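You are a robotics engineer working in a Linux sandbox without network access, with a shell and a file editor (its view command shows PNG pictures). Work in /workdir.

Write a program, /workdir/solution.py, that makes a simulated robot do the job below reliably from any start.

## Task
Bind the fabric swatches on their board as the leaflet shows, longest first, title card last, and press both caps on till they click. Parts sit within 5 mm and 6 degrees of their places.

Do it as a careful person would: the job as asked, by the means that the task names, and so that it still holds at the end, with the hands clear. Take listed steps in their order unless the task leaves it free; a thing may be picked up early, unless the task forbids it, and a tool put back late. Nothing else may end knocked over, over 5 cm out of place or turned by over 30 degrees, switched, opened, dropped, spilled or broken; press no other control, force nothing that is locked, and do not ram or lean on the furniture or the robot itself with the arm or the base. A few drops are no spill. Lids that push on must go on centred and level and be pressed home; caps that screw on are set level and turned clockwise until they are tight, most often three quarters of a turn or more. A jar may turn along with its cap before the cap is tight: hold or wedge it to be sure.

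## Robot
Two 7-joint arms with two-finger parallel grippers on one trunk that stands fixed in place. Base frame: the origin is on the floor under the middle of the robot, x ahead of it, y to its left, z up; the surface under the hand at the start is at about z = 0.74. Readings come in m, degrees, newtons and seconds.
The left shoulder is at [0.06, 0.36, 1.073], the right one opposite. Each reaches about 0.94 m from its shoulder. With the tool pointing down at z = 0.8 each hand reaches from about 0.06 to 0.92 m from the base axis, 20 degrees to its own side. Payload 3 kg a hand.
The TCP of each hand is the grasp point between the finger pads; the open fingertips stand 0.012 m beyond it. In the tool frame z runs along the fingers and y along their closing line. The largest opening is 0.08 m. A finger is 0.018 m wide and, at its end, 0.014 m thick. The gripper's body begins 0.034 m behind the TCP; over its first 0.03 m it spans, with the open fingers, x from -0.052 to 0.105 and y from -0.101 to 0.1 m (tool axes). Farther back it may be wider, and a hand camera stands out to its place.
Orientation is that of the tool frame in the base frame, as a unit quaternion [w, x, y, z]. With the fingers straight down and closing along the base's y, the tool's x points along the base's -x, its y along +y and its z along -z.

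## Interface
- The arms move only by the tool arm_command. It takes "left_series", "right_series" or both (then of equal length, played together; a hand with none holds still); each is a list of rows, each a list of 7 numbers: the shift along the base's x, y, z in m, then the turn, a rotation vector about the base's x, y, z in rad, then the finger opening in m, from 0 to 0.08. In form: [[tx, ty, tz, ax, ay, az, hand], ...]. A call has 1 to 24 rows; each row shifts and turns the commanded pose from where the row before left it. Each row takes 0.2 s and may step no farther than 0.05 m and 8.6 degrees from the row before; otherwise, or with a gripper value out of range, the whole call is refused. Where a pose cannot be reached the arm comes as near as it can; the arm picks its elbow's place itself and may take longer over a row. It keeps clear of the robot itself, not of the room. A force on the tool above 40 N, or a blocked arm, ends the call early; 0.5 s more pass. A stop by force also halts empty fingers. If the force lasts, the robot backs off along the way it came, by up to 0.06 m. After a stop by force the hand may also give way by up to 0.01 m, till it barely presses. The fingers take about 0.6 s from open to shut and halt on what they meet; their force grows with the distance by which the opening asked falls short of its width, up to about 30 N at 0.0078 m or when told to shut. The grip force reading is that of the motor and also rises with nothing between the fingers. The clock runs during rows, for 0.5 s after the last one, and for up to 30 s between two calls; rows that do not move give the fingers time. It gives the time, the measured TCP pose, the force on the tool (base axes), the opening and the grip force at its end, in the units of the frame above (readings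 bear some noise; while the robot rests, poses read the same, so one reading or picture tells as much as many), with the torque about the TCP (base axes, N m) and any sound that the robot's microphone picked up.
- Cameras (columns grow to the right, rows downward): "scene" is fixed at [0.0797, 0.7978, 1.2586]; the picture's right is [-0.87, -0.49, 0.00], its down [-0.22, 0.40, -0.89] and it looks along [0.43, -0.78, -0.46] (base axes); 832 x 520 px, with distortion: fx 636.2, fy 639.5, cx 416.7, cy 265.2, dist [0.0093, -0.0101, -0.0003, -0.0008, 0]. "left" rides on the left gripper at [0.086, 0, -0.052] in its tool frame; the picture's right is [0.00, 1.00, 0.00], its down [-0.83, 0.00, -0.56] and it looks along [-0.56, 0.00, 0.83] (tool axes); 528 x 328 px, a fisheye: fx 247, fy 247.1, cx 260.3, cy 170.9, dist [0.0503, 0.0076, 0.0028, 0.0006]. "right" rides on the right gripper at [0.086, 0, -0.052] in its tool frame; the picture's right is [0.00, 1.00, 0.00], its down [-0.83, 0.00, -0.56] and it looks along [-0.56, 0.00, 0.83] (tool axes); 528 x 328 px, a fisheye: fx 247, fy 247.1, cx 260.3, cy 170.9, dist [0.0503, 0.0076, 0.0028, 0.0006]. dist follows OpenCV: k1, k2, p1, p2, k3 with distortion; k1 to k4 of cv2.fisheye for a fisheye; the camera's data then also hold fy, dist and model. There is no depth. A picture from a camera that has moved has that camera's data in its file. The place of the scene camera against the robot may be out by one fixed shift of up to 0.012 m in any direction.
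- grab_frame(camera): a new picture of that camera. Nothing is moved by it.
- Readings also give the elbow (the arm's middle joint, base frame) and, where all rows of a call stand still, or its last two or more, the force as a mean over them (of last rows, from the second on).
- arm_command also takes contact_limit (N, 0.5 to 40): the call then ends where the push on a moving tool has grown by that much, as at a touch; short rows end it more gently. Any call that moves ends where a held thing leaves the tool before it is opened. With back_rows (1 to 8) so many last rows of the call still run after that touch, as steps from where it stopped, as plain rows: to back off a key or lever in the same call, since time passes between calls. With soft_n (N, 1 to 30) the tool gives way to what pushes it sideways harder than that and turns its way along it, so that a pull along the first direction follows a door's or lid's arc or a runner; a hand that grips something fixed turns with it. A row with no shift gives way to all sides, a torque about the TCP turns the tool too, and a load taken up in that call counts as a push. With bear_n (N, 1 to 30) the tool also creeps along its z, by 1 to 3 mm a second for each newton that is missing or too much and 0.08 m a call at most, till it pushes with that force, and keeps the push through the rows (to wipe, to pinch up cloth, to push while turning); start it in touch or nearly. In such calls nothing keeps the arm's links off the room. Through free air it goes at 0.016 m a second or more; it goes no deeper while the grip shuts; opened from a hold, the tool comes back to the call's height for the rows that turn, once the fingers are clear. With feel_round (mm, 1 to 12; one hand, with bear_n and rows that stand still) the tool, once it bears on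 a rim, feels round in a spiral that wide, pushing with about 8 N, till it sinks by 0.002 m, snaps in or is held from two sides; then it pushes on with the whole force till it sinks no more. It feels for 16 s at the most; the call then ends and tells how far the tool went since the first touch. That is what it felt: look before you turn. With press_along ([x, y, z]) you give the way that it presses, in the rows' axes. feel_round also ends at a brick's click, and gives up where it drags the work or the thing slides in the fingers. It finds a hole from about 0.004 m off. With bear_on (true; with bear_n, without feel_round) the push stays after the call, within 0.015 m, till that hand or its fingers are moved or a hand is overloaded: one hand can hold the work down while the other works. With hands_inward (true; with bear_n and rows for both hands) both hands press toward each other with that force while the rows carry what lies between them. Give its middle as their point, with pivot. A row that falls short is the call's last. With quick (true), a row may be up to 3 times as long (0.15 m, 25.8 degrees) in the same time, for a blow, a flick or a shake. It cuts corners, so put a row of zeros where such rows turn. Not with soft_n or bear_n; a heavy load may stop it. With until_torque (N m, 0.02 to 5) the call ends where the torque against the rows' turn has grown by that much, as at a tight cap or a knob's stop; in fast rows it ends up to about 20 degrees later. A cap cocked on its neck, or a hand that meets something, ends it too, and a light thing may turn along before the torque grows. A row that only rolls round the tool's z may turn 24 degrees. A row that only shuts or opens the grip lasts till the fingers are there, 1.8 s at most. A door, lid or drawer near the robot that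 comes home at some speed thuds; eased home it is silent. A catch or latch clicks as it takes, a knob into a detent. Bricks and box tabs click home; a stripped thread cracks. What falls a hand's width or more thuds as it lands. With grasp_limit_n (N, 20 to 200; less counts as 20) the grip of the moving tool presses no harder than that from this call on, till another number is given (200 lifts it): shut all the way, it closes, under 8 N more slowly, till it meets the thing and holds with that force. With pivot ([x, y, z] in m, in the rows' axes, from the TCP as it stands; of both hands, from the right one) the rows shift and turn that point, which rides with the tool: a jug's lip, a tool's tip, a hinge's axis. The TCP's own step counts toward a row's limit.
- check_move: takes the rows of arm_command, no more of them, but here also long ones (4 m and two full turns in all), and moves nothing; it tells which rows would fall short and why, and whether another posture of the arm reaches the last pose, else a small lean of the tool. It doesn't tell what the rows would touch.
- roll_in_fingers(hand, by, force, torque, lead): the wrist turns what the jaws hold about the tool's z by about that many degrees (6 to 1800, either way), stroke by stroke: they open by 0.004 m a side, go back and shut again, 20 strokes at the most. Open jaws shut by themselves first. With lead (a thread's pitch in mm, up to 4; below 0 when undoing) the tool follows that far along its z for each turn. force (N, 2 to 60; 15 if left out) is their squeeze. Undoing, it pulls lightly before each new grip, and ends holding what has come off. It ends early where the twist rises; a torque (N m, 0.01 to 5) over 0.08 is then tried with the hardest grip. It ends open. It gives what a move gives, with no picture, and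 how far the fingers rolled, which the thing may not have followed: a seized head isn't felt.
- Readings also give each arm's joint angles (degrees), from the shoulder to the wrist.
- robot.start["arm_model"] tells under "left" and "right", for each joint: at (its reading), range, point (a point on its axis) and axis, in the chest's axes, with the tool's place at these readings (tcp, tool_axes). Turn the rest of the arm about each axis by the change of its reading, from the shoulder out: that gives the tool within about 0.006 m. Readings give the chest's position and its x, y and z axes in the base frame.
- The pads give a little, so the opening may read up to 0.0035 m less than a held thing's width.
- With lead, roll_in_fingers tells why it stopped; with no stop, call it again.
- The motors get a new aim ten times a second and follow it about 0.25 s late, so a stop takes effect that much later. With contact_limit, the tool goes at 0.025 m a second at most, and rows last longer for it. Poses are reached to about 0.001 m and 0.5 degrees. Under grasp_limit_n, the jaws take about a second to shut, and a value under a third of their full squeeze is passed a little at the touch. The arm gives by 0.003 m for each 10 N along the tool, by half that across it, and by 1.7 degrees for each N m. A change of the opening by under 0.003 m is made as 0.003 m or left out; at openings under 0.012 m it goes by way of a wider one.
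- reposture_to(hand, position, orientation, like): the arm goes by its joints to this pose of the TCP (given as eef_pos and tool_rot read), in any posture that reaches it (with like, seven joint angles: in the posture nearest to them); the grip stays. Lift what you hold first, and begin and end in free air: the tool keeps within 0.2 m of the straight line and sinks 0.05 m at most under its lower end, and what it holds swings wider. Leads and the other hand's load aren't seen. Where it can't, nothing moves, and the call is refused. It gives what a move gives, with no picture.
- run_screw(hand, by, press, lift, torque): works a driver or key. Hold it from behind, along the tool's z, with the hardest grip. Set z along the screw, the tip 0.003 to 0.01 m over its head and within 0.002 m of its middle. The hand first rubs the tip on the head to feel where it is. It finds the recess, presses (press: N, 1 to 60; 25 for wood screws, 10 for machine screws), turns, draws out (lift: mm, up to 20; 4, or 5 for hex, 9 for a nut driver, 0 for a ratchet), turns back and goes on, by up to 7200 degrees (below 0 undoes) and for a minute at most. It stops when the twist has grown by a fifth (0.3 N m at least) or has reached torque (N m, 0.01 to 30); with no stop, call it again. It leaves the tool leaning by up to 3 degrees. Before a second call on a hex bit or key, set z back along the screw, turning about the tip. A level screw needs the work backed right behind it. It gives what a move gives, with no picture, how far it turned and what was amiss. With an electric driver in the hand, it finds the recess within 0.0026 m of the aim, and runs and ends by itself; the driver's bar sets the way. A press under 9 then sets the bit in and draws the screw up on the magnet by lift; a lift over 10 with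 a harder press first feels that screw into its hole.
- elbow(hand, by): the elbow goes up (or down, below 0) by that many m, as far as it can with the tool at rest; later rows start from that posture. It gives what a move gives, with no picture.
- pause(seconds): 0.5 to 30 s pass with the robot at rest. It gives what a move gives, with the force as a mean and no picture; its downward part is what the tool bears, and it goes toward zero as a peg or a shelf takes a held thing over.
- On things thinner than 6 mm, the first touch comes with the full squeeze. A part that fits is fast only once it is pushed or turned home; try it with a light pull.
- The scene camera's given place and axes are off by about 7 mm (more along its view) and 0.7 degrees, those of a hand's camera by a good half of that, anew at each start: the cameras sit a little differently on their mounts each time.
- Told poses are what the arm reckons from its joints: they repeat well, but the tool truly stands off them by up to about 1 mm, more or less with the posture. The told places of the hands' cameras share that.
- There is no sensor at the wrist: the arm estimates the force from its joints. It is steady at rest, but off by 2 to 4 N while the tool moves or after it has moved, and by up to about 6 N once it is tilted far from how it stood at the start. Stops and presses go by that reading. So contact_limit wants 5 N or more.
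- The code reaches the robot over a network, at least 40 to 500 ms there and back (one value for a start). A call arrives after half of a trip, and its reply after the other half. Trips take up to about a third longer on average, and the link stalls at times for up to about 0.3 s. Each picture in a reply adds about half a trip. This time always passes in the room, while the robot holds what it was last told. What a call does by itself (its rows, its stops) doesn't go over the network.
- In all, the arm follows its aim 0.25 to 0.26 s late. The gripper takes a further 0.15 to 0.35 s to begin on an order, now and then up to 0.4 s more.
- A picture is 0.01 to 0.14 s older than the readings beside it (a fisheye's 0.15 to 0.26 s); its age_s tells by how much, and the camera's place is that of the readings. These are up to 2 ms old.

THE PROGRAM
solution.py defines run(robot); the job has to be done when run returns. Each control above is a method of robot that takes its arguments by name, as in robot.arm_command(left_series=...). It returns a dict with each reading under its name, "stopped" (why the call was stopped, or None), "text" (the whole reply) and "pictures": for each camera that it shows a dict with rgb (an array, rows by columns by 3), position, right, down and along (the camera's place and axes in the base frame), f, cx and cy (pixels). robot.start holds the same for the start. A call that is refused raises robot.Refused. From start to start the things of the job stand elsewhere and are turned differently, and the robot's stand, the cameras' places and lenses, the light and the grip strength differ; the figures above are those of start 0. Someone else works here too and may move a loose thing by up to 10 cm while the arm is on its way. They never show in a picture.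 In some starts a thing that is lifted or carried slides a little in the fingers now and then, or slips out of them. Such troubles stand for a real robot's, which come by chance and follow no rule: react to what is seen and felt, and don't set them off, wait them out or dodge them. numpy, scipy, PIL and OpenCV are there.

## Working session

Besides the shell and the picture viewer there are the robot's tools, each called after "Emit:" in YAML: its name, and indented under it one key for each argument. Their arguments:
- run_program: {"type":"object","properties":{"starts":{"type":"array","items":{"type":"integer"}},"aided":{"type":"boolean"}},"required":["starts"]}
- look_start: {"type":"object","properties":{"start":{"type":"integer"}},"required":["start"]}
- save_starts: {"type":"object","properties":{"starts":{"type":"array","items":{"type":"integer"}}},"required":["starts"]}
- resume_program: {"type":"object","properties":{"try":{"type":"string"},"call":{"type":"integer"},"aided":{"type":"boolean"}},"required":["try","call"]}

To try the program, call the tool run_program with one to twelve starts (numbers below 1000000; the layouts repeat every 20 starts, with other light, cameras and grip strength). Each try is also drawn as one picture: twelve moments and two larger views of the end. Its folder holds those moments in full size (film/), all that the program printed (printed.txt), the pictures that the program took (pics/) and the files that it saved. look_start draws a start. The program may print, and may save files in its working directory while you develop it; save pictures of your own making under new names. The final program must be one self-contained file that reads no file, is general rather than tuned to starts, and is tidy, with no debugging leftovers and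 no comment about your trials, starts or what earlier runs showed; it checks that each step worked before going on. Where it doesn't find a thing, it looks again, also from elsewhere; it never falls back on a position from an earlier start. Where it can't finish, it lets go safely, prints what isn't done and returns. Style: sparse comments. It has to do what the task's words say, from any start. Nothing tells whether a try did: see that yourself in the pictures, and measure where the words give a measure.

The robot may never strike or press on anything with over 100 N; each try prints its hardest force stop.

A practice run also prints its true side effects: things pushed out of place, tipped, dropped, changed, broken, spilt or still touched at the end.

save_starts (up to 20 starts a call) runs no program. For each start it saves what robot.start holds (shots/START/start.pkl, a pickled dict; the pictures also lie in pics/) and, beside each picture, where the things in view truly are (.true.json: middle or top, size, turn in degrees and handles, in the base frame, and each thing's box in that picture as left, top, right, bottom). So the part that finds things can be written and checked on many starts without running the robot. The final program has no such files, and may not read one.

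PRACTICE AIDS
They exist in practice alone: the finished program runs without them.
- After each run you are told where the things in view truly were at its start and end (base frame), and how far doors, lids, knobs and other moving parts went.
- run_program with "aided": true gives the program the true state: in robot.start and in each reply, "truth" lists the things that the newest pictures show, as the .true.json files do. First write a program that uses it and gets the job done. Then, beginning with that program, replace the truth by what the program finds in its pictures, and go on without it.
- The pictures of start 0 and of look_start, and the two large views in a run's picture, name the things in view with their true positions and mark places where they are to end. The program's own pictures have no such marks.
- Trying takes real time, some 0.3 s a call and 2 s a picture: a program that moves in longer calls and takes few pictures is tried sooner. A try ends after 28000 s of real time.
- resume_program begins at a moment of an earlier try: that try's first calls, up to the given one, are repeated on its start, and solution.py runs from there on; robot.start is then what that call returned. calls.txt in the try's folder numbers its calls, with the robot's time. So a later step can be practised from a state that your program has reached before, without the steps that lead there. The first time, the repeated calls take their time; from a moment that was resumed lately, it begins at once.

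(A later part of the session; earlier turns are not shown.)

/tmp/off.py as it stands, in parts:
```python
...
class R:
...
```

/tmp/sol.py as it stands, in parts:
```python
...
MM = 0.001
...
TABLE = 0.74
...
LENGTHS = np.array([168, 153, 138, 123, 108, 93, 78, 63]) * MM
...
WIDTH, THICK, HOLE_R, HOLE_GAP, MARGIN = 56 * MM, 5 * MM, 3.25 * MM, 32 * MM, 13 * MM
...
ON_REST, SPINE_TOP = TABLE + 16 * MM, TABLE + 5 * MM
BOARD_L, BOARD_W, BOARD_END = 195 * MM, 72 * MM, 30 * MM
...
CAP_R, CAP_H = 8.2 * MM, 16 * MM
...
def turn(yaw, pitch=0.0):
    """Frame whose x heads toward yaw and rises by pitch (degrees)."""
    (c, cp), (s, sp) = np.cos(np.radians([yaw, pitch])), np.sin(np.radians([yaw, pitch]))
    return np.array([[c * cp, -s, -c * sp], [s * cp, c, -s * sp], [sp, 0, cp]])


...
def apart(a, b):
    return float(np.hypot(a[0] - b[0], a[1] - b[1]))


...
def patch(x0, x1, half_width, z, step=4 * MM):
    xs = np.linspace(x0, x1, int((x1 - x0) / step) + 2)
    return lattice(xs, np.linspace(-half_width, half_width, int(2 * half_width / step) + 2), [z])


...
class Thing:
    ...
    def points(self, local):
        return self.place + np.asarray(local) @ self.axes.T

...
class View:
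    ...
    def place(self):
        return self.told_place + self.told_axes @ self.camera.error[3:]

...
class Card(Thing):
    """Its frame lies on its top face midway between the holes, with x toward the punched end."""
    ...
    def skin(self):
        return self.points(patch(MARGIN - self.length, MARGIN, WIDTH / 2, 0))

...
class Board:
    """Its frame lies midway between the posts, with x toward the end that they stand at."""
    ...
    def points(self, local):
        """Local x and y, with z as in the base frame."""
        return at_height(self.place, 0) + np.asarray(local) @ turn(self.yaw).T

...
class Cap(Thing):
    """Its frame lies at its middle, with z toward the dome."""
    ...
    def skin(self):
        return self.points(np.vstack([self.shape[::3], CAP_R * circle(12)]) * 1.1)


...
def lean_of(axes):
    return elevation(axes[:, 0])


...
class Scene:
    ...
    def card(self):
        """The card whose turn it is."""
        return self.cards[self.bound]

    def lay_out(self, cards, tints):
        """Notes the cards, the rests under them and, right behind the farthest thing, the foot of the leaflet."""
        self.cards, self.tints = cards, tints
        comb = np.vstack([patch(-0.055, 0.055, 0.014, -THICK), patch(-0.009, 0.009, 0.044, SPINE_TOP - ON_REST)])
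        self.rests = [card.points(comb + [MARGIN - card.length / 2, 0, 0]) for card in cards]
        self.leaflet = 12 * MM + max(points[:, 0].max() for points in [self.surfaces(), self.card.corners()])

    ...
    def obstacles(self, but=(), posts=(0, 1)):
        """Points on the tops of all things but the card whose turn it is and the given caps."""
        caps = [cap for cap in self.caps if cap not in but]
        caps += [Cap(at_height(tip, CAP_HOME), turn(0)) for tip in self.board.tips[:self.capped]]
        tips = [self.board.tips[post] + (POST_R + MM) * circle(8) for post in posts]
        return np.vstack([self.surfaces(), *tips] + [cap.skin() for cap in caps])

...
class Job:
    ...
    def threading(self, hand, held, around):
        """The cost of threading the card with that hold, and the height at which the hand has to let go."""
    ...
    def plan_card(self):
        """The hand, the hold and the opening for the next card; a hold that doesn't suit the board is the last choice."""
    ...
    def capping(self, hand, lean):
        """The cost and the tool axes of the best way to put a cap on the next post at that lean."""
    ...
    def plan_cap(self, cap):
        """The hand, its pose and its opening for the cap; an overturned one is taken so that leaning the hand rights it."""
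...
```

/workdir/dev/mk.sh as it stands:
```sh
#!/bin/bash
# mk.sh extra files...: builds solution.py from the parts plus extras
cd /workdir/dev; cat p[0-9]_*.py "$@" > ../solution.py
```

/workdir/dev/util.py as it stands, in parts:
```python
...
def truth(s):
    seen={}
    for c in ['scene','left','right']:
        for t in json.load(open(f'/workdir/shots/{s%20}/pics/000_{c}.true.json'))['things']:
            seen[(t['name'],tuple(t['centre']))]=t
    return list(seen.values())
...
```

```bash
cd /workdir; python - <<'E'
import sys; sys.path.insert(0,'/tmp')
from off import *
for n in range(20):
    T=truth(n); f=lambda name:[(t['centre'][:2],t['yaw']+90) for t in T if t['name']==name]
    print(n,'board',f('swatch board'),'rests',sorted(f('card rest'),key=lambda r:r[0][1]),'caps',[c for c,_ in f('brass cap')],'leaf',f('swatch leaflet'))
T=truth(14); print([(t['name'],t['centre'],t['size']) for t in T if 'rest' in t['name'] or 'swatch' in t['name'] or 'title' in t['name']])
E
```

```text
0 board [([0.463, -0.126], 183.0)] rests [([0.677, -0.22], 6.0), ([0.528, 0.259], 18.0)] caps [[0.696, 0.055], [0.69, 0.004]] leaf [([0.869, 0.092], -1.0)]
1 board [([0.677, 0.0], 0.0)] rests [([0.589, -0.256], 11.0), ([0.582, 0.26], -12.0)] caps [[0.514, -0.043], [0.537, -0.001]] leaf []
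2 board [([0.631, 0.067], 2.0)] rests [([0.658, -0.17], 0.0), ([0.527, 0.373], -11.0)] caps [[0.502, 0.096], [0.471, -0.175]] leaf [([0.905, 0.212], 3.0)]
3 board [([0.624, -0.007], 14.0)] rests [([0.637, -0.258], 1.0), ([0.6, 0.232], -6.0)] caps [[0.436, 0.235], [0.494, -0.28]] leaf []
4 board [([0.615, 0.049], 3.0)] rests [([0.721, -0.17], -1.0), ([0.709, 0.327], 6.0)] caps [[0.528, -0.079], [0.476, -0.036]] leaf []
5 board [([0.657, 0.012], -1.0)] rests [([0.661, -0.237], 5.0), ([0.698, 0.255], -1.0)] caps [[0.562, 0.25], [0.504, -0.073]] leaf []
6 board [([0.598, 0.021], 8.0)] rests [([0.608, -0.266], 9.0), ([0.643, 0.252], -3.0)] caps [[0.475, -0.059], [0.46, 0.12]] leaf [([0.843, 0.098], 1.0)]
7 board [([0.625, 0.07], -3.0)] rests [([0.663, -0.218], 10.0), ([0.634, 0.308], -13.0)] caps [[0.42, -0.003], [0.611, 0.001]] leaf [([0.88, 0.083], -6.0)]
8 board [([0.676, 0.111], -7.0)] rests [([0.639, -0.165], 6.0), ([0.727, 0.387], 16.0)] caps [[0.515, 0.123], [0.794, -0.123]] leaf []
9 board [([0.718, 0.018], -1.0)] rests [([0.671, -0.211], 1.0), ([0.685, 0.285], 16.0)] caps [[0.812, -0.086], [0.542, -0.152]] leaf []
10 board [([0.688, -0.037], -8.0)] rests [([0.7, -0.267], -3.0), ([0.751, 0.194], -6.0)] caps [[0.544, 0.028], [0.474, -0.083]] leaf []
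11 board [([0.637, 0.1], 32.0)] rests [([0.707, -0.18], -11.0), ([0.606, 0.378], 9.0)] caps [[0.467, 0.18], [0.48, 0.027]] leaf []
12 board [([0.737, 0.052], 175.0)] rests [([0.724, -0.174], 0.0), ([0.695, 0.287], -11.0)] caps [[0.52, 0.287], [0.606, -0.048]] leaf [([0.959, 0.053], -2.0)]
13 board [([0.499, 0.04], 1.0)] rests [([0.713, -0.176], 18.0), ([0.742, 0.225], -4.0)] caps [[0.611, 0.222], [0.517, -0.141]] leaf []
14 board [([0.591, 0.006], 16.0)] rests [([0.675, -0.246], 0.0), ([0.675, 0.266], 0.0)] caps [[0.557, 0.192], [0.495, -0.421]] leaf [([0.93, 0.011], -12.0)]
15 board [([0.694, 0.103], 185.0)] rests [([0.621, -0.139], 13.0), ([0.804, 0.348], 3.0)] caps [[0.536, 0.116], [0.554, 0.161]] leaf []
16 board [([0.715, 0.006], 0.0)] rests [([0.613, -0.243], 9.0), ([0.61, 0.235], 19.0)] caps [[0.56, -0.04], [0.772, -0.108]] leaf []
17 board [([0.661, -0.006], 4.0)] rests [([0.634, -0.259], 15.0), ([0.678, 0.262], -4.0)] caps [[0.56, 0.331], [0.525, -0.009]] leaf []
18 board [([0.693, -0.036], 21.0)] rests [([0.712, -0.284], -11.0), ([0.666, 0.232], 3.0)] caps [[0.52, -0.151], [0.514, -0.075]] leaf []
19 board [([0.665, 0.14], -9.0)] rests [([0.74, -0.157], 13.0), ([0.678, 0.372], 1.0)] caps [[0.819, 0.089], [0.543, -0.013]] leaf []
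[('swatch board', [0.591, 0.006, 0.771], [0.072, 0.195, 0.062]), ('fabric swatch', [0.675, -0.202, 0.753], [0.056, 0.168, 0.005]), ('fabric swatch', [0.675, 0.309, 0.753], [0.056, 0.153, 0.005]), ('fabric swatch', [0.676, 0.135, 0.753], [0.056, 0.138, 0.005]), ('fabric swatch', [0.675, -0.376, 0.753], [0.056, 0.123, 0.005]), ('fabric swatch', [0.675, 0.396, 0.753], [0.056, 0.108, 0.005]), ('fabric swatch', [0.675, -0.115, 0.753], [0.056, 0.093, 0.005]), ('fabric swatch', [0.676, 0.222, 0.753], [0.056, 0.078, 0.005]), ('title card', [0.675, -0.289, 0.753], [0.056, 0.063, 0.005]), ('card rest', [0.675, 0.266, 0.745], [0.3, 0.11, 0.011]), ('card rest', [0.675, -0.246, 0.745], [0.3, 0.11, 0.011]), ('swatch leaflet', [0.93, 0.011, 0.873], [0.42, 0.193, 0.265])]
```

```bash
cd /workdir; cat > /tmp/t21.py <<'E'
import sys; sys.path.insert(0,'/tmp')
from off import *
rng=np.random.default_rng(int(sys.argv[1]))
def layout():
    job=Job(R(0)); sc=job.scene
    while True:
        cards=[None]*8; dx=rng.choice([-0.05,0,0.05,0.1])
        for side,order in ((-1,(3,7,0,5)),(1,(2,6,1,4))):
            c=np.array([dx+rng.uniform(0.53,0.72),rng.uniform(-0.33,-0.12) if side<0 else rng.uniform(0.17,0.42),ON_REST]); f=turn(rng.uniform(-22,22))
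            for j,i in enumerate(order): cards[i]=Card(c+f@[LENGTHS[i]/2-MARGIN,(j-1.5)*0.087,0],f,LENGTHS[i],i==7)
        u=rng.random(); y=rng.uniform(-35,35)+180*(u<0.25) if u<0.9 else rng.uniform(-180,180); f=turn(y)
        mid=np.array([dx+rng.uniform(0.46,0.68),rng.uniform(-0.16,0.16),0])+f[:,0]*(BOARD_L/2-BOARD_END)
        sc.board=Board(mid+f[:,1]*0.016,mid-f[:,1]*0.016,MM); sc.lay_out(cards,[None]*8)
        B=sc.board.points(patch(BOARD_END-BOARD_L,BOARD_END,BOARD_W/2,0))[:,:2]
        P=[np.vstack([sc.rests[i] for i in o]+[cards[i].skin() for i in o])[:,:2] for o in ((3,7,0,5),(2,6,1,4))]
        d=lambda a,b: cKDTree(a).query(b)[0].min()
        if min(d(B,P[0]),d(B,P[1]),d(*P))>0.02: break
    while len(sc.caps)<2:
        p=np.array([dx+rng.uniform(0.42,0.75),rng.uniform(-0.45,0.45),TABLE+CAP_H/2])
        if d(np.vstack([B,*P,*[c.place[None,:2] for c in sc.caps]]),p[None,:2])>0.028: sc.caps.append(Cap(p,turn(0)))
    sc.leaflet=max([sc.leaflet]+[c.place[0]+CAP_R+12*MM for c in sc.caps])
    for h in job.hands: h.leaflet=sc.leaflet
    return job
for n in range(int(sys.argv[2])):
    job=layout(); sc=job.scene; out=[]
    for sc.bound in range(8):
        p=job.plan_card()
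        if not p: out.append('card%d NONE at %s yaw %d'%(sc.bound,np.round(sc.card.place[:2],2),sc.card.yaw)); continue
        h,held,o=p
        if job.threading(h,held,sc.obstacles())[0]>99: out.append('card%d*'%sc.bound)
    sc.bound=8
    for sc.capped in range(2):
        cap=min(sc.caps,key=lambda c:apart(c.place,sc.board.place)); p=job.plan_cap(cap); sc.caps.remove(cap)
        if not p: out.append('cap NONE at %s'%np.round(cap.place[:2],2))
        elif job.capping(p[0],lean_of(p[2]))[0]>99: out.append('cap*')
    print(n,'posts',np.round(sc.board.place[:2],2),round(sc.board.yaw),'leaf %.2f'%sc.leaflet,out,flush=True)
E
(timeout 560 python /tmp/t21.py 1 60 > /tmp/a1.txt &  timeout 560 python /tmp/t21.py 2 60 > /tmp/a2.txt; wait); cat /tmp/a1.txt /tmp/a2.txt | grep -v "\[\]$"; cat /tmp/a1.txt /tmp/a2.txt | wc -l
```

```text
9 posts [0.62 0.06] -4 leaf 0.78 ['card4*']
16 posts [0.65 0.11] 168 leaf 0.87 ['card4*']
17 posts [0.82 0.01] 6 leaf 0.94 ['card4*']
23 posts [0.48 0.15] 8 leaf 0.72 ['card4*']
31 posts [0.62 0.08] -25 leaf 0.80 ['card4*']
38 posts [0.48 0.1 ] 2 leaf 0.64 ['card4*']
41 posts [0.53 0.04] 22 leaf 0.78 ['card4*']
42 posts [0.56 0.16] 149 leaf 0.87 ['card4*']
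57 posts [ 0.52 -0.03] 28 leaf 0.75 ['card4*']
8 posts [0.59 0.15] 12 leaf 0.79 ['card4*']
15 posts [0.71 0.09] -162 leaf 0.89 ['card0*', 'card3*', 'card5*']
17 posts [ 0.61 -0.04] -66 leaf 0.73 ['card1*', 'card4*']
24 posts [0.73 0.07] 32 leaf 0.79 ['card4*']
45 posts [0.74 0.04] 12 leaf 0.79 ['card4*']
53 posts [0.7  0.16] 13 leaf 0.82 ['card4*']
58 posts [0.64 0.18] 28 leaf 0.88 ['card4*']
120
```

```bash
cd /workdir/dev; ./mk.sh dbg.py inject.py
```

```text
(no output)
```

Emit:
run_program:
  starts: [3,67,69,62,78,75]
  aided: true

```text
start 3: the program ran to its end; ended at 972 s after 535 calls; force stops 0; side effects: none; picture: runs/031_start3/film.png
truly, at the start (base frame, m): swatch board middle [0.624, -0.007, 0.771], turned -76.0 degrees; fabric swatch middle [0.636, -0.214, 0.753], turned -89.0 degrees; fabric swatch middle [0.605, 0.275, 0.753], turned -96.0 degrees; fabric swatch middle [0.586, 0.102, 0.753], turned -96.0 degrees; fabric swatch middle [0.64, -0.388, 0.753], turned -89.0 degrees; fabric swatch middle [0.614, 0.362, 0.753], turned -96.0 degrees; fabric swatch middle [0.634, -0.127, 0.753], turned -89.0 degrees; fabric swatch middle [0.595, 0.189, 0.753], turned -96.0 degrees; title card middle [0.638, -0.301, 0.753], turned -89.0 degrees; brass cap middle [0.436, 0.235, 0.748], turned -121.0 degrees; brass cap middle [0.494, -0.28, 0.748], turned 31.0 degrees; card rest middle [0.637, -0.258, 0.745], turned -89.0 degrees; card rest middle [0.6, 0.232, 0.745], turned -96.0 degrees
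truly, at the end (base frame, m): swatch board middle [0.568, -0.016, 0.771], turned -77.0 degrees; fabric swatch middle [0.564, -0.016, 0.754], turned -78.0 degrees; fabric swatch middle [0.571, -0.015, 0.759], turned -78.0 degrees; fabric swatch middle [0.58, -0.014, 0.764], turned -76.0 degrees; fabric swatch middle [0.587, -0.012, 0.769], turned -76.0 degrees; fabric swatch middle [0.594, -0.011, 0.774], turned -76.0 degrees; fabric swatch middle [0.6, -0.008, 0.779], turned -77.0 degrees; fabric swatch middle [0.608, -0.006, 0.784], turned -77.0 degrees; title card middle [0.616, -0.005, 0.789], turned -77.0 degrees; brass cap middle [0.63, 0.015, 0.8], turned -128.0 degrees; brass cap middle [0.637, -0.016, 0.8], turned 50.0 degrees; card rest middle [0.631, -0.263, 0.745], turned -81.0 degrees; card rest middle [0.6, 0.232, 0.745], turned -96.0 degrees; mitten pack middle [0.59, -0.78, 0.748], turned -4.0 degrees; folded bib middle [0.45, -0.78, 0.748], turned 3.0 degrees; swatch leaflet middle [0.861, -0.111, 0.873], turned -96.0 degrees
Done: all cards are bound and both caps are on.

start 67: the program ran to its end; ended at 1133 s after 585 calls; force stops 1, the hardest at 40 N; side effects: none; picture: runs/031_start67/film.png
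truly, at the start (base frame, m): swatch board middle [0.625, 0.07, 0.771], turned -93.0 degrees; fabric swatch middle [0.656, -0.175, 0.753], turned -80.0 degrees; fabric swatch middle [0.644, 0.35, 0.753], turned -103.0 degrees; fabric swatch middle [0.603, 0.181, 0.753], turned -103.0 degrees; fabric swatch middle [0.686, -0.346, 0.753], turned -80.0 degrees; fabric swatch middle [0.664, 0.435, 0.753], turned -103.0 degrees; fabric swatch middle [0.641, -0.089, 0.753], turned -80.0 degrees; fabric swatch middle [0.624, 0.266, 0.753], turned -103.0 degrees; title card middle [0.671, -0.26, 0.753], turned -80.0 degrees; brass cap middle [0.42, -0.003, 0.748], turned -173.0 degrees; brass cap middle [0.611, 0.001, 0.748], turned 155.0 degrees; card rest middle [0.634, 0.308, 0.745], turned -103.0 degrees; card rest middle [0.663, -0.218, 0.745], turned -80.0 degrees; swatch leaflet middle [0.88, 0.083, 0.873], turned -96.0 degrees
truly, at the end (base frame, m): swatch board middle [0.626, 0.066, 0.771], turned -93.0 degrees; fabric swatch middle [0.622, 0.066, 0.754], turned -93.0 degrees; fabric swatch middle [0.63, 0.065, 0.759], turned -93.0 degrees; fabric swatch middle [0.637, 0.065, 0.764], turned -93.0 degrees; fabric swatch middle [0.645, 0.065, 0.769], turned -93.0 degrees; fabric swatch middle [0.652, 0.064, 0.774], turned -93.0 degrees; fabric swatch middle [0.66, 0.064, 0.779], turned -93.0 degrees; fabric swatch middle [0.667, 0.063, 0.784], turned -93.0 degrees; title card middle [0.675, 0.063, 0.789], turned -93.0 degrees; brass cap middle [0.692, 0.046, 0.8], turned -108.0 degrees; brass cap middle [0.694, 0.078, 0.8], turned 102.0 degrees; card rest middle [0.634, 0.308, 0.745], turned -103.0 degrees; card rest middle [0.663, -0.218, 0.745], turned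 -80.0 degrees; mitten pack middle [0.59, -0.73, 0.748], turned -4.0 degrees; folded bib middle [0.45, -0.73, 0.748], turned 3.0 degrees; teal mailer left inner wall middle [0.488, -0.836, 0.741], turned to 0.0 degrees (shut 90.0, open 0.0)
truly, parts that move: teal mailer left inner wall turns from 90 (shut) to 0 (open) degrees: 0 at the start, 0 to 0 on the way, 0 at the end
Done: all cards are bound and both caps are on.

start 69: the program ran to its end; ended at 918 s after 399 calls; force stops 0; side effects: none; picture: runs/031_start69/film.png
truly, at the start (base frame, m): swatch board middle [0.718, 0.018, 0.771], turned -91.0 degrees; fabric swatch middle [0.671, -0.168, 0.753], turned -89.0 degrees; fabric swatch middle [0.673, 0.326, 0.753], turned -74.0 degrees; fabric swatch middle [0.722, 0.159, 0.753], turned -74.0 degrees; fabric swatch middle [0.672, -0.342, 0.753], turned -89.0 degrees; fabric swatch middle [0.648, 0.41, 0.753], turned -74.0 degrees; fabric swatch middle [0.67, -0.081, 0.753], turned -89.0 degrees; fabric swatch middle [0.697, 0.243, 0.753], turned -74.0 degrees; title card middle [0.672, -0.255, 0.753], turned -89.0 degrees; brass cap middle [0.812, -0.086, 0.748], turned 92.0 degrees; brass cap middle [0.542, -0.152, 0.748], turned 167.0 degrees; card rest middle [0.685, 0.285, 0.745], turned -74.0 degrees; card rest middle [0.671, -0.211, 0.745], turned -89.0 degrees; swatch leaflet middle [0.945, 0.011, 0.873], turned -92.0 degrees
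truly, at the end (base frame, m): swatch board middle [0.717, 0.022, 0.771], turned -92.0 degrees; fabric swatch middle [0.532, -0.045, 0.747], turned -93.0 degrees; fabric swatch middle [0.673, 0.326, 0.753], turned -74.0 degrees; fabric swatch middle [0.722, 0.159, 0.753], turned -74.0 degrees; fabric swatch middle [0.681, -0.351, 0.753], turned -82.0 degrees; fabric swatch middle [0.648, 0.41, 0.753], turned -74.0 degrees; fabric swatch middle [0.53, -0.066, 0.742], turned -93.0 degrees; fabric swatch middle [0.697, 0.243, 0.753], turned -74.0 degrees; title card middle [0.669, -0.265, 0.753], turned -82.0 degrees; brass cap middle [0.812, -0.086, 0.748], turned 92.0 degrees; brass cap middle [0.542, -0.152, 0.748], turned 167.0 degrees; card rest middle [0.685, 0.285, 0.745], turned -74.0 degrees; card rest middle [0.663, -0.222, 0.745], turned -82.0 degrees; folded bib middle [0.55, -0.78, 0.748], turned 3.0 degrees; mitten pack middle [0.69, -0.78, 0.748], turned -4.0 degrees
Not done: card 1 could not be put on the posts; 0 of 8 cards and 0 of 2 caps are on.

start 62: the program ran to its end; ended at 1554 s after 815 calls; force stops 0; side effects: none; picture: runs/031_start62/film.png
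truly, at the start (base frame, m): swatch board middle [0.631, 0.067, 0.771], turned -88.0 degrees; fabric swatch middle [0.658, -0.126, 0.753], turned -90.0 degrees; fabric swatch middle [0.535, 0.415, 0.753], turned -101.0 degrees; fabric swatch middle [0.502, 0.245, 0.753], turned -101.0 degrees; fabric swatch middle [0.657, -0.3, 0.753], turned -90.0 degrees; fabric swatch middle [0.552, 0.501, 0.753], turned -101.0 degrees; fabric swatch middle [0.659, -0.039, 0.753], turned -90.0 degrees; fabric swatch middle [0.519, 0.33, 0.753], turned -101.0 degrees; title card middle [0.658, -0.213, 0.753], turned -90.0 degrees; brass cap middle [0.502, 0.096, 0.748], turned -57.0 degrees; brass cap middle [0.471, -0.175, 0.748], turned -2.0 degrees; card rest middle [0.658, -0.17, 0.745], turned -90.0 degrees; card rest middle [0.527, 0.373, 0.745], turned -101.0 degrees; swatch leaflet middle [0.905, 0.212, 0.873], turned -87.0 degrees
truly, at the end (base frame, m): swatch board middle [0.632, 0.068, 0.771], turned -87.0 degrees; fabric swatch middle [0.629, 0.067, 0.754], turned -87.0 degrees; fabric swatch middle [0.636, 0.068, 0.759], turned -87.0 degrees; fabric swatch middle [0.644, 0.067, 0.764], turned -85.0 degrees; fabric swatch middle [0.651, 0.069, 0.769], turned -87.0 degrees; fabric swatch middle [0.659, 0.069, 0.774], turned -87.0 degrees; fabric swatch middle [0.666, 0.069, 0.779], turned -87.0 degrees; fabric swatch middle [0.673, 0.07, 0.784], turned -87.0 degrees; title card middle [0.682, 0.071, 0.789], turned -87.0 degrees; brass cap middle [0.701, 0.055, 0.8], turned 86.0 degrees; brass cap middle [0.699, 0.087, 0.8], turned 56.0 degrees; card rest middle [0.527, 0.373, 0.745], turned -101.0 degrees; mitten pack middle [0.59, -0.68, 0.748], turned -4.0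 degrees; folded bib middle [0.45, -0.68, 0.748], turned 3.0 degrees; card rest middle [0.658, -0.17, 0.745], turned -90.0 degrees; teal mailer left inner wall middle [0.488, -0.786, 0.741], turned to 0.0 degrees (shut 90.0, open 0.0)
truly, parts that move: teal mailer left inner wall turns from 90 (shut) to 0 (open) degrees: 0 at the start, 0 to 0 on the way, 0 at the end; teal mailer left wall top turns from 90 (shut) to 0 (open) degrees: 0 at the start, 0 to 0 on the way, 0 at the end
Done: all cards are bound and both caps are on.

start 78: the program ran to its end; ended at 1084 s after 599 calls; force stops 0; side effects: none; picture: runs/031_start78/film.png
truly, at the start (base frame, m): swatch board middle [0.693, -0.036, 0.771], turned -69.0 degrees; fabric swatch middle [0.72, -0.241, 0.753], turned -101.0 degrees; fabric swatch middle [0.664, 0.276, 0.753], turned -87.0 degrees; fabric swatch middle [0.673, 0.102, 0.753], turned -87.0 degrees; fabric swatch middle [0.687, -0.412, 0.753], turned -101.0 degrees; fabric swatch middle [0.659, 0.363, 0.753], turned -87.0 degrees; fabric swatch middle [0.737, -0.156, 0.753], turned -101.0 degrees; fabric swatch middle [0.668, 0.189, 0.753], turned -87.0 degrees; title card middle [0.704, -0.327, 0.753], turned -101.0 degrees; brass cap middle [0.52, -0.151, 0.748], turned -152.0 degrees; brass cap middle [0.514, -0.075, 0.748], turned 16.0 degrees; card rest middle [0.666, 0.232, 0.745], turned -87.0 degrees; card rest middle [0.712, -0.284, 0.745], turned -101.0 degrees; swatch leaflet middle [0.951, -0.037, 0.873], turned -96.0 degrees
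truly, at the end (base frame, m): swatch board middle [0.693, -0.034, 0.771], turned -68.0 degrees; fabric swatch middle [0.69, -0.035, 0.754], turned -69.0 degrees; fabric swatch middle [0.697, -0.032, 0.759], turned -69.0 degrees; fabric swatch middle [0.704, -0.03, 0.764], turned -69.0 degrees; fabric swatch middle [0.712, -0.027, 0.769], turned -68.0 degrees; fabric swatch middle [0.719, -0.025, 0.774], turned -68.0 degrees; fabric swatch middle [0.725, -0.022, 0.779], turned -69.0 degrees; fabric swatch middle [0.732, -0.019, 0.784], turned -69.0 degrees; title card middle [0.738, -0.017, 0.789], turned -69.0 degrees; brass cap middle [0.762, -0.024, 0.8], turned -157.0 degrees; brass cap middle [0.75, 0.005, 0.8], turned -45.0 degrees; card rest middle [0.712, -0.284, 0.745], turned -101.0 degrees; card rest middle [0.666, 0.231, 0.745], turned -87.0 degrees; mitten pack middle [0.64, -0.78, 0.748], turned -4.0 degrees; folded bib middle [0.5, -0.78, 0.748], turned 3.0 degrees
Done: all cards are bound and both caps are on.

start 75: the program ran to its end; ended at 1011 s after 536 calls; force stops 0; side effects: none; picture: runs/031_start75/film.png
truly, at the start (base frame, m): swatch board middle [0.694, 0.103, 0.771], turned 95.0 degrees; fabric swatch middle [0.611, -0.097, 0.753], turned -77.0 degrees; fabric swatch middle [0.802, 0.391, 0.753], turned -87.0 degrees; fabric swatch middle [0.81, 0.217, 0.753], turned -87.0 degrees; fabric swatch middle [0.65, -0.267, 0.753], turned -77.0 degrees; fabric swatch middle [0.799, 0.478, 0.753], turned -87.0 degrees; fabric swatch middle [0.592, -0.012, 0.753], turned -77.0 degrees; fabric swatch middle [0.806, 0.304, 0.753], turned -87.0 degrees; title card middle [0.631, -0.182, 0.753], turned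 -77.0 degrees; brass cap middle [0.536, 0.116, 0.748], turned 67.0 degrees; brass cap middle [0.554, 0.161, 0.748], turned 65.0 degrees; card rest middle [0.621, -0.139, 0.745], turned -77.0 degrees; card rest middle [0.804, 0.348, 0.745], turned -87.0 degrees
truly, at the end (base frame, m): swatch board middle [0.695, 0.103, 0.771], turned 95.0 degrees; fabric swatch middle [0.698, 0.104, 0.754], turned 95.0 degrees; fabric swatch middle [0.691, 0.103, 0.759], turned 95.0 degrees; fabric swatch middle [0.684, 0.102, 0.764], turned 95.0 degrees; fabric swatch middle [0.675, 0.101, 0.769], turned 95.0 degrees; fabric swatch middle [0.668, 0.1, 0.774], turned 95.0 degrees; fabric swatch middle [0.66, 0.1, 0.779], turned 96.0 degrees; fabric swatch middle [0.653, 0.1, 0.784], turned 95.0 degrees; title card middle [0.646, 0.099, 0.789], turned 95.0 degrees; brass cap middle [0.629, 0.081, 0.8], turned 53.0 degrees; brass cap middle [0.626, 0.113, 0.8], turned 74.0 degrees; folded bib middle [0.55, -0.68, 0.748], turned 3.0 degrees; card rest middle [0.804, 0.348, 0.745], turned -87.0 degrees; mitten pack middle [0.69, -0.68, 0.748], turned -4.0 degrees; card rest middle [0.622, -0.143, 0.745], turned -77.0 degrees; teal mailer left inner wall middle [0.588, -0.786, 0.741], turned to 0.0 degrees (shut 90.0, open 0.0)
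truly, parts that move: teal mailer left inner wall turns from 90 (shut) to 0 (open) degrees: 0 at the start, 0 to 0 on the way, 0 at the end
Done: all cards are bound and both caps are on.
```

```bash
cd /workdir && python dev/rep.py 031 2>&1 | tail -40; cat runs/031_start69/log.txt | cut -c1-220 | head -150
```

```text
031_start3 Done: all cards are bound and both caps are on. inj=10 homeF=15 seekC=11 shove=1 held=3 put=5 touch9=2 pickF=2 touch7=1 str=1 oor=2 exF=1 setF=3
     END [('card rest', np.float64(0.008), 8.0)] caps [(0.8, 0), (0.813, 0)] board moved 58
031_start62 Done: all cards are bound and both caps are on. inj=9 homeF=13 seekC=7 put=6 str=2 oor=1 held=2 capF=2 setF=2 touch9=1 shove=24
     END cards ok caps [(0.814, 0), (0.8, 0)] board moved 1
031_start67 Done: all cards are bound and both caps are on. inj=9 homeF=27 seekC=12 touch9=1 put=4 held=3 40N=1 shove=3 capmiss=2 setF=3
     END cards ok caps [(0.814, 0), (0.8, 0)] board moved 5
031_start69 Not done: card 1 could not be put on the posts; 0 of 8 cards and 0 of 2 caps are on. inj=1 homeF=34 seekC=32 shove=7 touch9=18 pickF=24
     END [(0, [-179.0, -73.0, -7.0], -1.0, 0), (1, [-59.0, 302.0, -6.0], 18.0, 0), (2, [-11.0, 137.0, -11.0], 18.0, 0), (3, [-42.0, -374.0, -16.0], 10.0, 0), (4, [-109.0, 385.0, -21.0], 18.0, 0), (5, [-218.0, -94.0, -37.0], -1.0, 0), (6, [-69.0, 220.0, -31.0], 18.0, 0), (7, [-87.0, -289.0, -36.0], 10.0, 0), ('card rest', np.float64(0.014), 7.0)] caps [(0.748, 0), (0.748, 0)] board moved 4
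031_start75 Done: all cards are bound and both caps are on. inj=8 homeF=14 seekC=12 put=6 str=1 oor=1 held=3 slip=1 shove=1 setF=1
     END cards ok caps [(0.8, 0), (0.812, 0)] board moved 1
031_start78 Done: all cards are bound and both caps are on. inj=9 homeF=24 seekC=16 touch9=2 pickF=6 held=5 put=6 shove=1 slip=3 str=2 oor=1 setF=3
     END cards ok caps [(0.813, 0), (0.8, 0)] board moved 1
  play l 7  -> [0.4591, 0.1002, 0.9304] hd 180 ln -0 F [0.2, -0.3, -0.6] op 0.0801 t 2.0   
  look v000.pkl
  play l 9  -> [0.4602, 0.3403, 0.9299] hd 180 ln 0 F [1.3, -0.6, -1.4] op 0.0801 t 4.9   
  look v001.pkl
  play l 7  -> [0.6408, 0.32, 0.93] hd 180 ln 0 F [-0.1, -1.1, -2.1] op 0.0801 t 7.3   
  look v002.pkl
  play l 9  -> [0.6293, 0.0802, 0.9296] hd 180 ln 0 F [0.2, -0.2, -2.1] op 0.0801 t 10.1   
  look v003.pkl
  play l 9  -> [0.6946, 0.2521, 0.831] hd 180 ln 0 F [-1.0, 0.1, -1.0] op 0.0801 t 13.6   
  look v004.pkl
  play l 19  -> [0.6924, 0.223, 0.8296] hd 90 ln 10 F [0.4, -0.1, 0.9] op 0.0801 t 18.4   
  look v005.pkl
  play l 15  -> [0.6652, 0.2421, 0.8606] hd 10 ln 20 F [-0.1, -2.1, -0.8] op 0.0801 t 22.5   
  look v006.pkl
  play l 5  -> [0.7237, 0.2522, 0.8293] hd 10 ln 20 F [-0.3, -0.3, -2.5] op 0.0801 t 24.5   
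  look v007.pkl
CALIBRATE ('left', True, [-0.04, -0.18, -0.0], [-2.3, -1.6, -3.8])
  play l 13  -> [0.5793, 0.4404, 0.9203] hd 35 ln 5 F [1.2, -1.3, -0.6] op 0.0801 t 31.3   
  play r 7  -> [0.4597, -0.1004, 0.9301] hd -180 ln -0 F [0.3, -0.9, 0.3] op 0.0801 t 33.4   
  look v008.pkl
  play r 9  -> [0.46, -0.34, 0.9306] hd -180 ln 0 F [1.5, -0.9, -0.3] op 0.0801 t 36.3   
  look v009.pkl
  play r 7  -> [0.6398, -0.3196, 0.9288] hd -180 ln 0 F [0.0, -0.1, -0.2] op 0.0801 t 38.7   
  look v010.pkl
  play r 9  -> [0.6304, -0.0798, 0.9303] hd -180 ln -0 F [1.7, -1.2, -0.6] op 0.0801 t 41.6   
  look v011.pkl
  play r 9  -> [0.6576, -0.2481, 0.8299] hd -180 ln 0 F [0.8, -1.1, 0.7] op 0.0801 t 45.3   
  look v012.pkl
  play r 19  -> [0.6573, -0.2171, 0.83] hd -90 ln 10 F [1.0, -0.6, -1.7] op 0.0801 t 50.1   
  look v013.pkl
  play r 15  -> [0.6288, -0.2372, 0.8601] hd -10 ln 20 F [0.1, 0.0, 0.9] op 0.0801 t 54.1   
  look v014.pkl
  play r 5  -> [0.6874, -0.2472, 0.8296] hd -10 ln 20 F [0.7, 0.0, 0.0] op 0.0801 t 56.2   
  look v015.pkl
CALIBRATE ('right', True, [-0.24, 0.07, -0.27], [-5.7, 0.7, -1.1])
  board None
  board None
  board None
  board ([786.3, 17.4, 802.0], -0.4, 32.2, 0.9)
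  board None
  board None
  board None
  board None
  board None
  board None
  board None
  board None
  board None
  board None
  board None
  board None
PLAN_CARD 0 right pos [-35.0, -0.0, 2.0] lean 20.0 roll 0.0 yaw 0.0 op 0.072 at [741.9, -166.0, 756.0] yaw 1 pitch 0 roll 0 sup 0.00 | err [-0.1, 0.9, 0.5] true tilt 0
  play r 9  -> [0.7066, -0.1663, 0.8299] hd 1 ln 20 F [0.1, -0.3, 0.6] op 0.072 t 66.9   
  look v016.pkl
  play r 3 {'contact_limit': 9} -> [0.7075, -0.1682, 0.7864] hd 1 ln 20 F [-0.5, -1.3, 0.1] op 0.072 t 70.7   
  look v017.pkl
  play r 7 {'contact_limit': 9} -> [0.707, -0.1665, 0.7581] hd 1 ln 20 F [0.9, -1.5, -0.3] op 0.072 t 74.2   
  play r 4 {'grasp_limit_n': 20} -> [0.707, -0.1665, 0.7581] hd 1 ln 20 F [0.9, -1.4, -0.3] op 0.0555 t 76.7   
  play r 4  -> [0.7066, -0.1668, 0.8397] hd 1 ln 20 F [-0.1, -0.2, 0.1] op 0.0555 t 78.2   
PICK_CARD True
  look v018.pkl
REGARD_CARD pos [-34.5, -1.0, 1.6] lean 20.3 roll 0.5 yaw -0.2
INJECTED DROP
  play r 7  -> [0.7179, -0.0133, 0.8396] hd -0 ln 20 F [-0.3, 0.2, 0.3] op 0.0684 t 80.7   
  look v019.pkl
REGARD_CARD None
THREAD_CARD 
  play r 5  -> [0.7516, 0.0181, 0.8304] hd -0 ln 20 F [-0.2, -0.5, -0.4] op 0.0684 t 82.8   
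  look v020.pkl
  board ([786.0, 18.0, 802.0], -0.1, 32.0, 0.9)
NOTE_CARD_HOME False
  play r 7  -> [0.7161, 0.0181, 0.8298] hd -0 ln 20 F [0.6, -0.5, -1.0] op 0.0684 t 85.3   
  look v021.pkl
  board ([786.0, 18.1, 802.0], -0.5, 31.9, 0.9)
NOTE_CARD_HOME False
  play r 8  -> [0.6918, -0.0313, 0.8902] hd 17 ln 20 F [0.8, 1.0, 1.4] op 0.0684 t 88.0   
  look v022.pkl
  board ([786.0, 18.5, 802.0], -0.4, 31.8, 0.9)
NOTE_CARD_HOME False
  board ([786.1, 18.6, 802.0], -0.4, 32.0, 0.9)
  play r 5  -> [0.6785, -0.0598, 0.8345] hd 15 ln 20 F [-0.7, -1.4, 1.2] op 0.0684 t 90.6   
  look v023.pkl
SEEK_CARD at [749.5, -44.5, 753.2] yaw 1 pitch -1 roll -19 sup 1.00 | err [0.5, 0.1, -0.2] true tilt 20
PLAN_CARD 0 None at [749.5, -44.5, 753.2] yaw 1 pitch -1 roll -19 sup 1.00 | err [0.5, 0.1, -0.2] true tilt 20
  play r 31  -> [0.6931, -0.0293, 0.8404] hd -180 ln -0 F [1.2, -1.9, -0.4] op 0.0 t 114.1   
  play r 3 {'contact_limit': 9} -> [0.6923, -0.0299, 0.7805] hd -180 ln -0 F [1.9, -0.3, 0.9] op 0.0 t 117.4   
  play r 13 {'contact_limit': 6} -> [0.6941, -0.0297, 0.7654] hd -180 ln -0 F [-0.3, 0.1, 0.0] op 0.0 t 120.4 STOP the force on the tool changed by as much as w  
  play r 27 {'bear_n': 6} -> [0.5647, -0.0298, 0.7636] hd -180 ln -0 F [2.9, -0.2, 6.5] op 0.0 t 127.2   
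  play r 4  -> [0.5631, -0.0303, 0.8372] hd -180 ln -0 F [2.0, 0.0, -1.1] op 0.0 t 128.7   
  play r 4  -> [0.5632, -0.0302, 0.8372] hd -180 ln -0 F [2.0, -0.1, -1.1] op 0.0699 t 130.8   
SHOVE [ 0.6212 -0.0446  0.7532]
  play r 34  -> [0.5635, -0.066, 0.8901] hd 19 ln 20 F [1.5, -1.4, 1.0] op 0.0699 t 139.1   
  look v024.pkl
  board None
NOTE_CARD_HOME False
  board None
  play r 5  -> [0.5709, -0.0604, 0.8353] hd 19 ln 12 F [0.7, -0.7, 0.3] op 0.0699 t 141.6   
  look v025.pkl
SEEK_CARD at [638.8, -39.1, 751.3] yaw 2 pitch -1 roll -13 sup 0.99 | err [0.8, 0.9, 1.6] true tilt 14
PLAN_CARD 0 left pos [-49.0, -0.3, 3.5] lean 3.9 roll -9.9 yaw -0.0 op 0.072 at [638.8, -39.1, 751.3] yaw 2 pitch -1 roll -13 sup 0.99 | err [0.8, 0.9, 1.6] true tilt 14
  play r 17  -> [0.5801, -0.4404, 0.9197] hd -35 ln 5 F [3.4, 0.2, 0.1] op 0.0699 t 152.2   
  play l 17  -> [0.5905, -0.0402, 0.8305] hd 2 ln 3 F [0.8, 0.8, -0.4] op 0.072 t 156.3   
  look v026.pkl
  play l 3 {'contact_limit': 9} -> [0.5886, -0.0408, 0.7846] hd 2 ln 5 F [0.0, -0.6, -0.7] op 0.072 t 159.8   
  look v027.pkl
  play l 7 {'contact_limit': 9} -> [0.5897, -0.0411, 0.7666] hd 2 ln 5 F [0.6, -2.0, -1.0] op 0.072 t 162.4 STOP the force on the tool changed by as much as w  
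  play l 4  -> [0.5897, -0.0394, 0.8397] hd 2 ln 5 F [0.9, -0.5, -1.5] op 0.072 t 163.9   
  play l 19  -> [0.5801, 0.4388, 0.9204] hd 35 ln 5 F [1.4, -1.9, -0.5] op 0.072 t 168.4   
  play r 13  -> [0.5788, -0.0589, 0.8898] hd 19 ln 20 F [0.9, -0.8, 0.9] op 0.0699 t 171.8   
  look v028.pkl
  board None
NOTE_CARD_HOME False
  board None
  play r 5  -> [0.5703, -0.0604, 0.8347] hd 20 ln 12 F [1.9, 0.2, 0.7] op 0.0699 t 174.3   
  look v029.pkl
SEEK_CARD at [638.6, -39.6, 751.0] yaw 1 pitch -2 roll -12 sup 0.96 | err [0.5, 0.5, 1.6] true tilt 14
PICK_CARD False
PLAN_CARD 0 left pos [-49.0, -0.3, 3.2] lean 3.9 roll -9.9 yaw -0.0 op 0.072 at [638.6, -39.6, 751.0] yaw 1 pitch -2 roll -12 sup 0.96 | err [0.5, 0.5, 1.6] true tilt 14
  play r 17  -> [0.5798, -0.4395, 0.9201] hd -35 ln 5 F [0.6, -0.9, -1.3] op 0.0699 t 184.7   
  play l 17  -> [0.5893, -0.0409, 0.8296] hd 1 ln 2 F [0.3, -0.2, -0.8] op 0.072 t 188.9   
  look v030.pkl
  play l 3 {'contact_limit': 9} -> [0.5893, -0.04, 0.7851] hd 1 ln 5 F [-1.0, -0.1, -1.1] op 0.072 t 192.3   
  look v031.pkl
  play l 7 {'contact_limit': 9} -> [0.5901, -0.0418, 0.7673] hd 1 ln 5 F [-1.9, -0.3, -2.3] op 0.072 t 195.0 STOP the force on the tool changed by as much as w  
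  play l 4  -> [0.5886, -0.0407, 0.8391] hd 1 ln 5 F [0.2, 0.3, -1.5] op 0.072 t 196.5   
  play l 19  -> [0.5801, 0.4393, 0.9199] hd 35 ln 5 F [0.2, -0.8, -1.3] op 0.072 t 201.2   
  play r 13  -> [0.5788, -0.0602, 0.8905] hd 19 ln 20 F [0.2, -1.1, 1.4] op 0.0699 t 204.5   
  look v032.pkl
  board None
NOTE_CARD_HOME False
  board None
  play r 5  -> [0.571, -0.0615, 0.8348] hd 19 ln 12 F [0.9, -1.8, 1.2] op 0.0699 t 206.9   
  look v033.pkl
SEEK_CARD at [639.1, -39.6, 750.6] yaw 1 pitch -1 roll -12 sup 1.00 | err [0.1, 0.9, 0.4] true tilt 13
PICK_CARD False
PLAN_CARD 0 left pos [-49.0, -0.3, 3.6] lean 3.9 roll -9.9 yaw 0.0 op 0.072 at [639.1, -39.6, 750.6] yaw 1 pitch -1 roll -12 sup 1.00 | err [0.1, 0.9, 0.4] true tilt 13
  play r 17  -> [0.5798, -0.44, 0.92] hd -35 ln 5 F [-1.1, -1.1, -0.8] op 0.0699 t 216.6   
  play l 17  -> [0.5904, -0.0399, 0.83] hd 1 ln 3 F [1.1, 0.0, -1.8] op 0.072 t 220.7   
  look v034.pkl
  play l 3 {'contact_limit': 9} -> [0.5896, -0.0397, 0.7836] hd 0 ln 6 F [-0.1, -0.8, -2.1] op 0.072 t 224.3   
  look v035.pkl
  play l 7 {'contact_limit': 9} -> [0.5892, -0.0409, 0.7668] hd 1 ln 5 F [1.4, -2.1, -1.4] op 0.072 t 226.7 STOP the force on the tool changed by as much as w  
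  play l 4  -> [0.5894, -0.0398, 0.8403] hd 1 ln 5 F [1.6, -1.8, -1.4] op 0.072 t 228.2   
  play l 19  -> [0.5795, 0.4409, 0.9197] hd 35 ln 5 F [0.2, -0.9, -1.8] op 0.072 t 232.7   
  play r 13  -> [0.58, -0.0585, 0.8904] hd 19 ln 20 F [0.3, -1.2, 0.3] op 0.0699 t 236.2   
  look v036.pkl
  board None
NOTE_CARD_HOME False
  board None
  play r 5  -> [0.5705, -0.0613, 0.8347] hd 19 ln 12 F [-0.3, -0.8, -0.7] op 0.0699 t 238.7   
```

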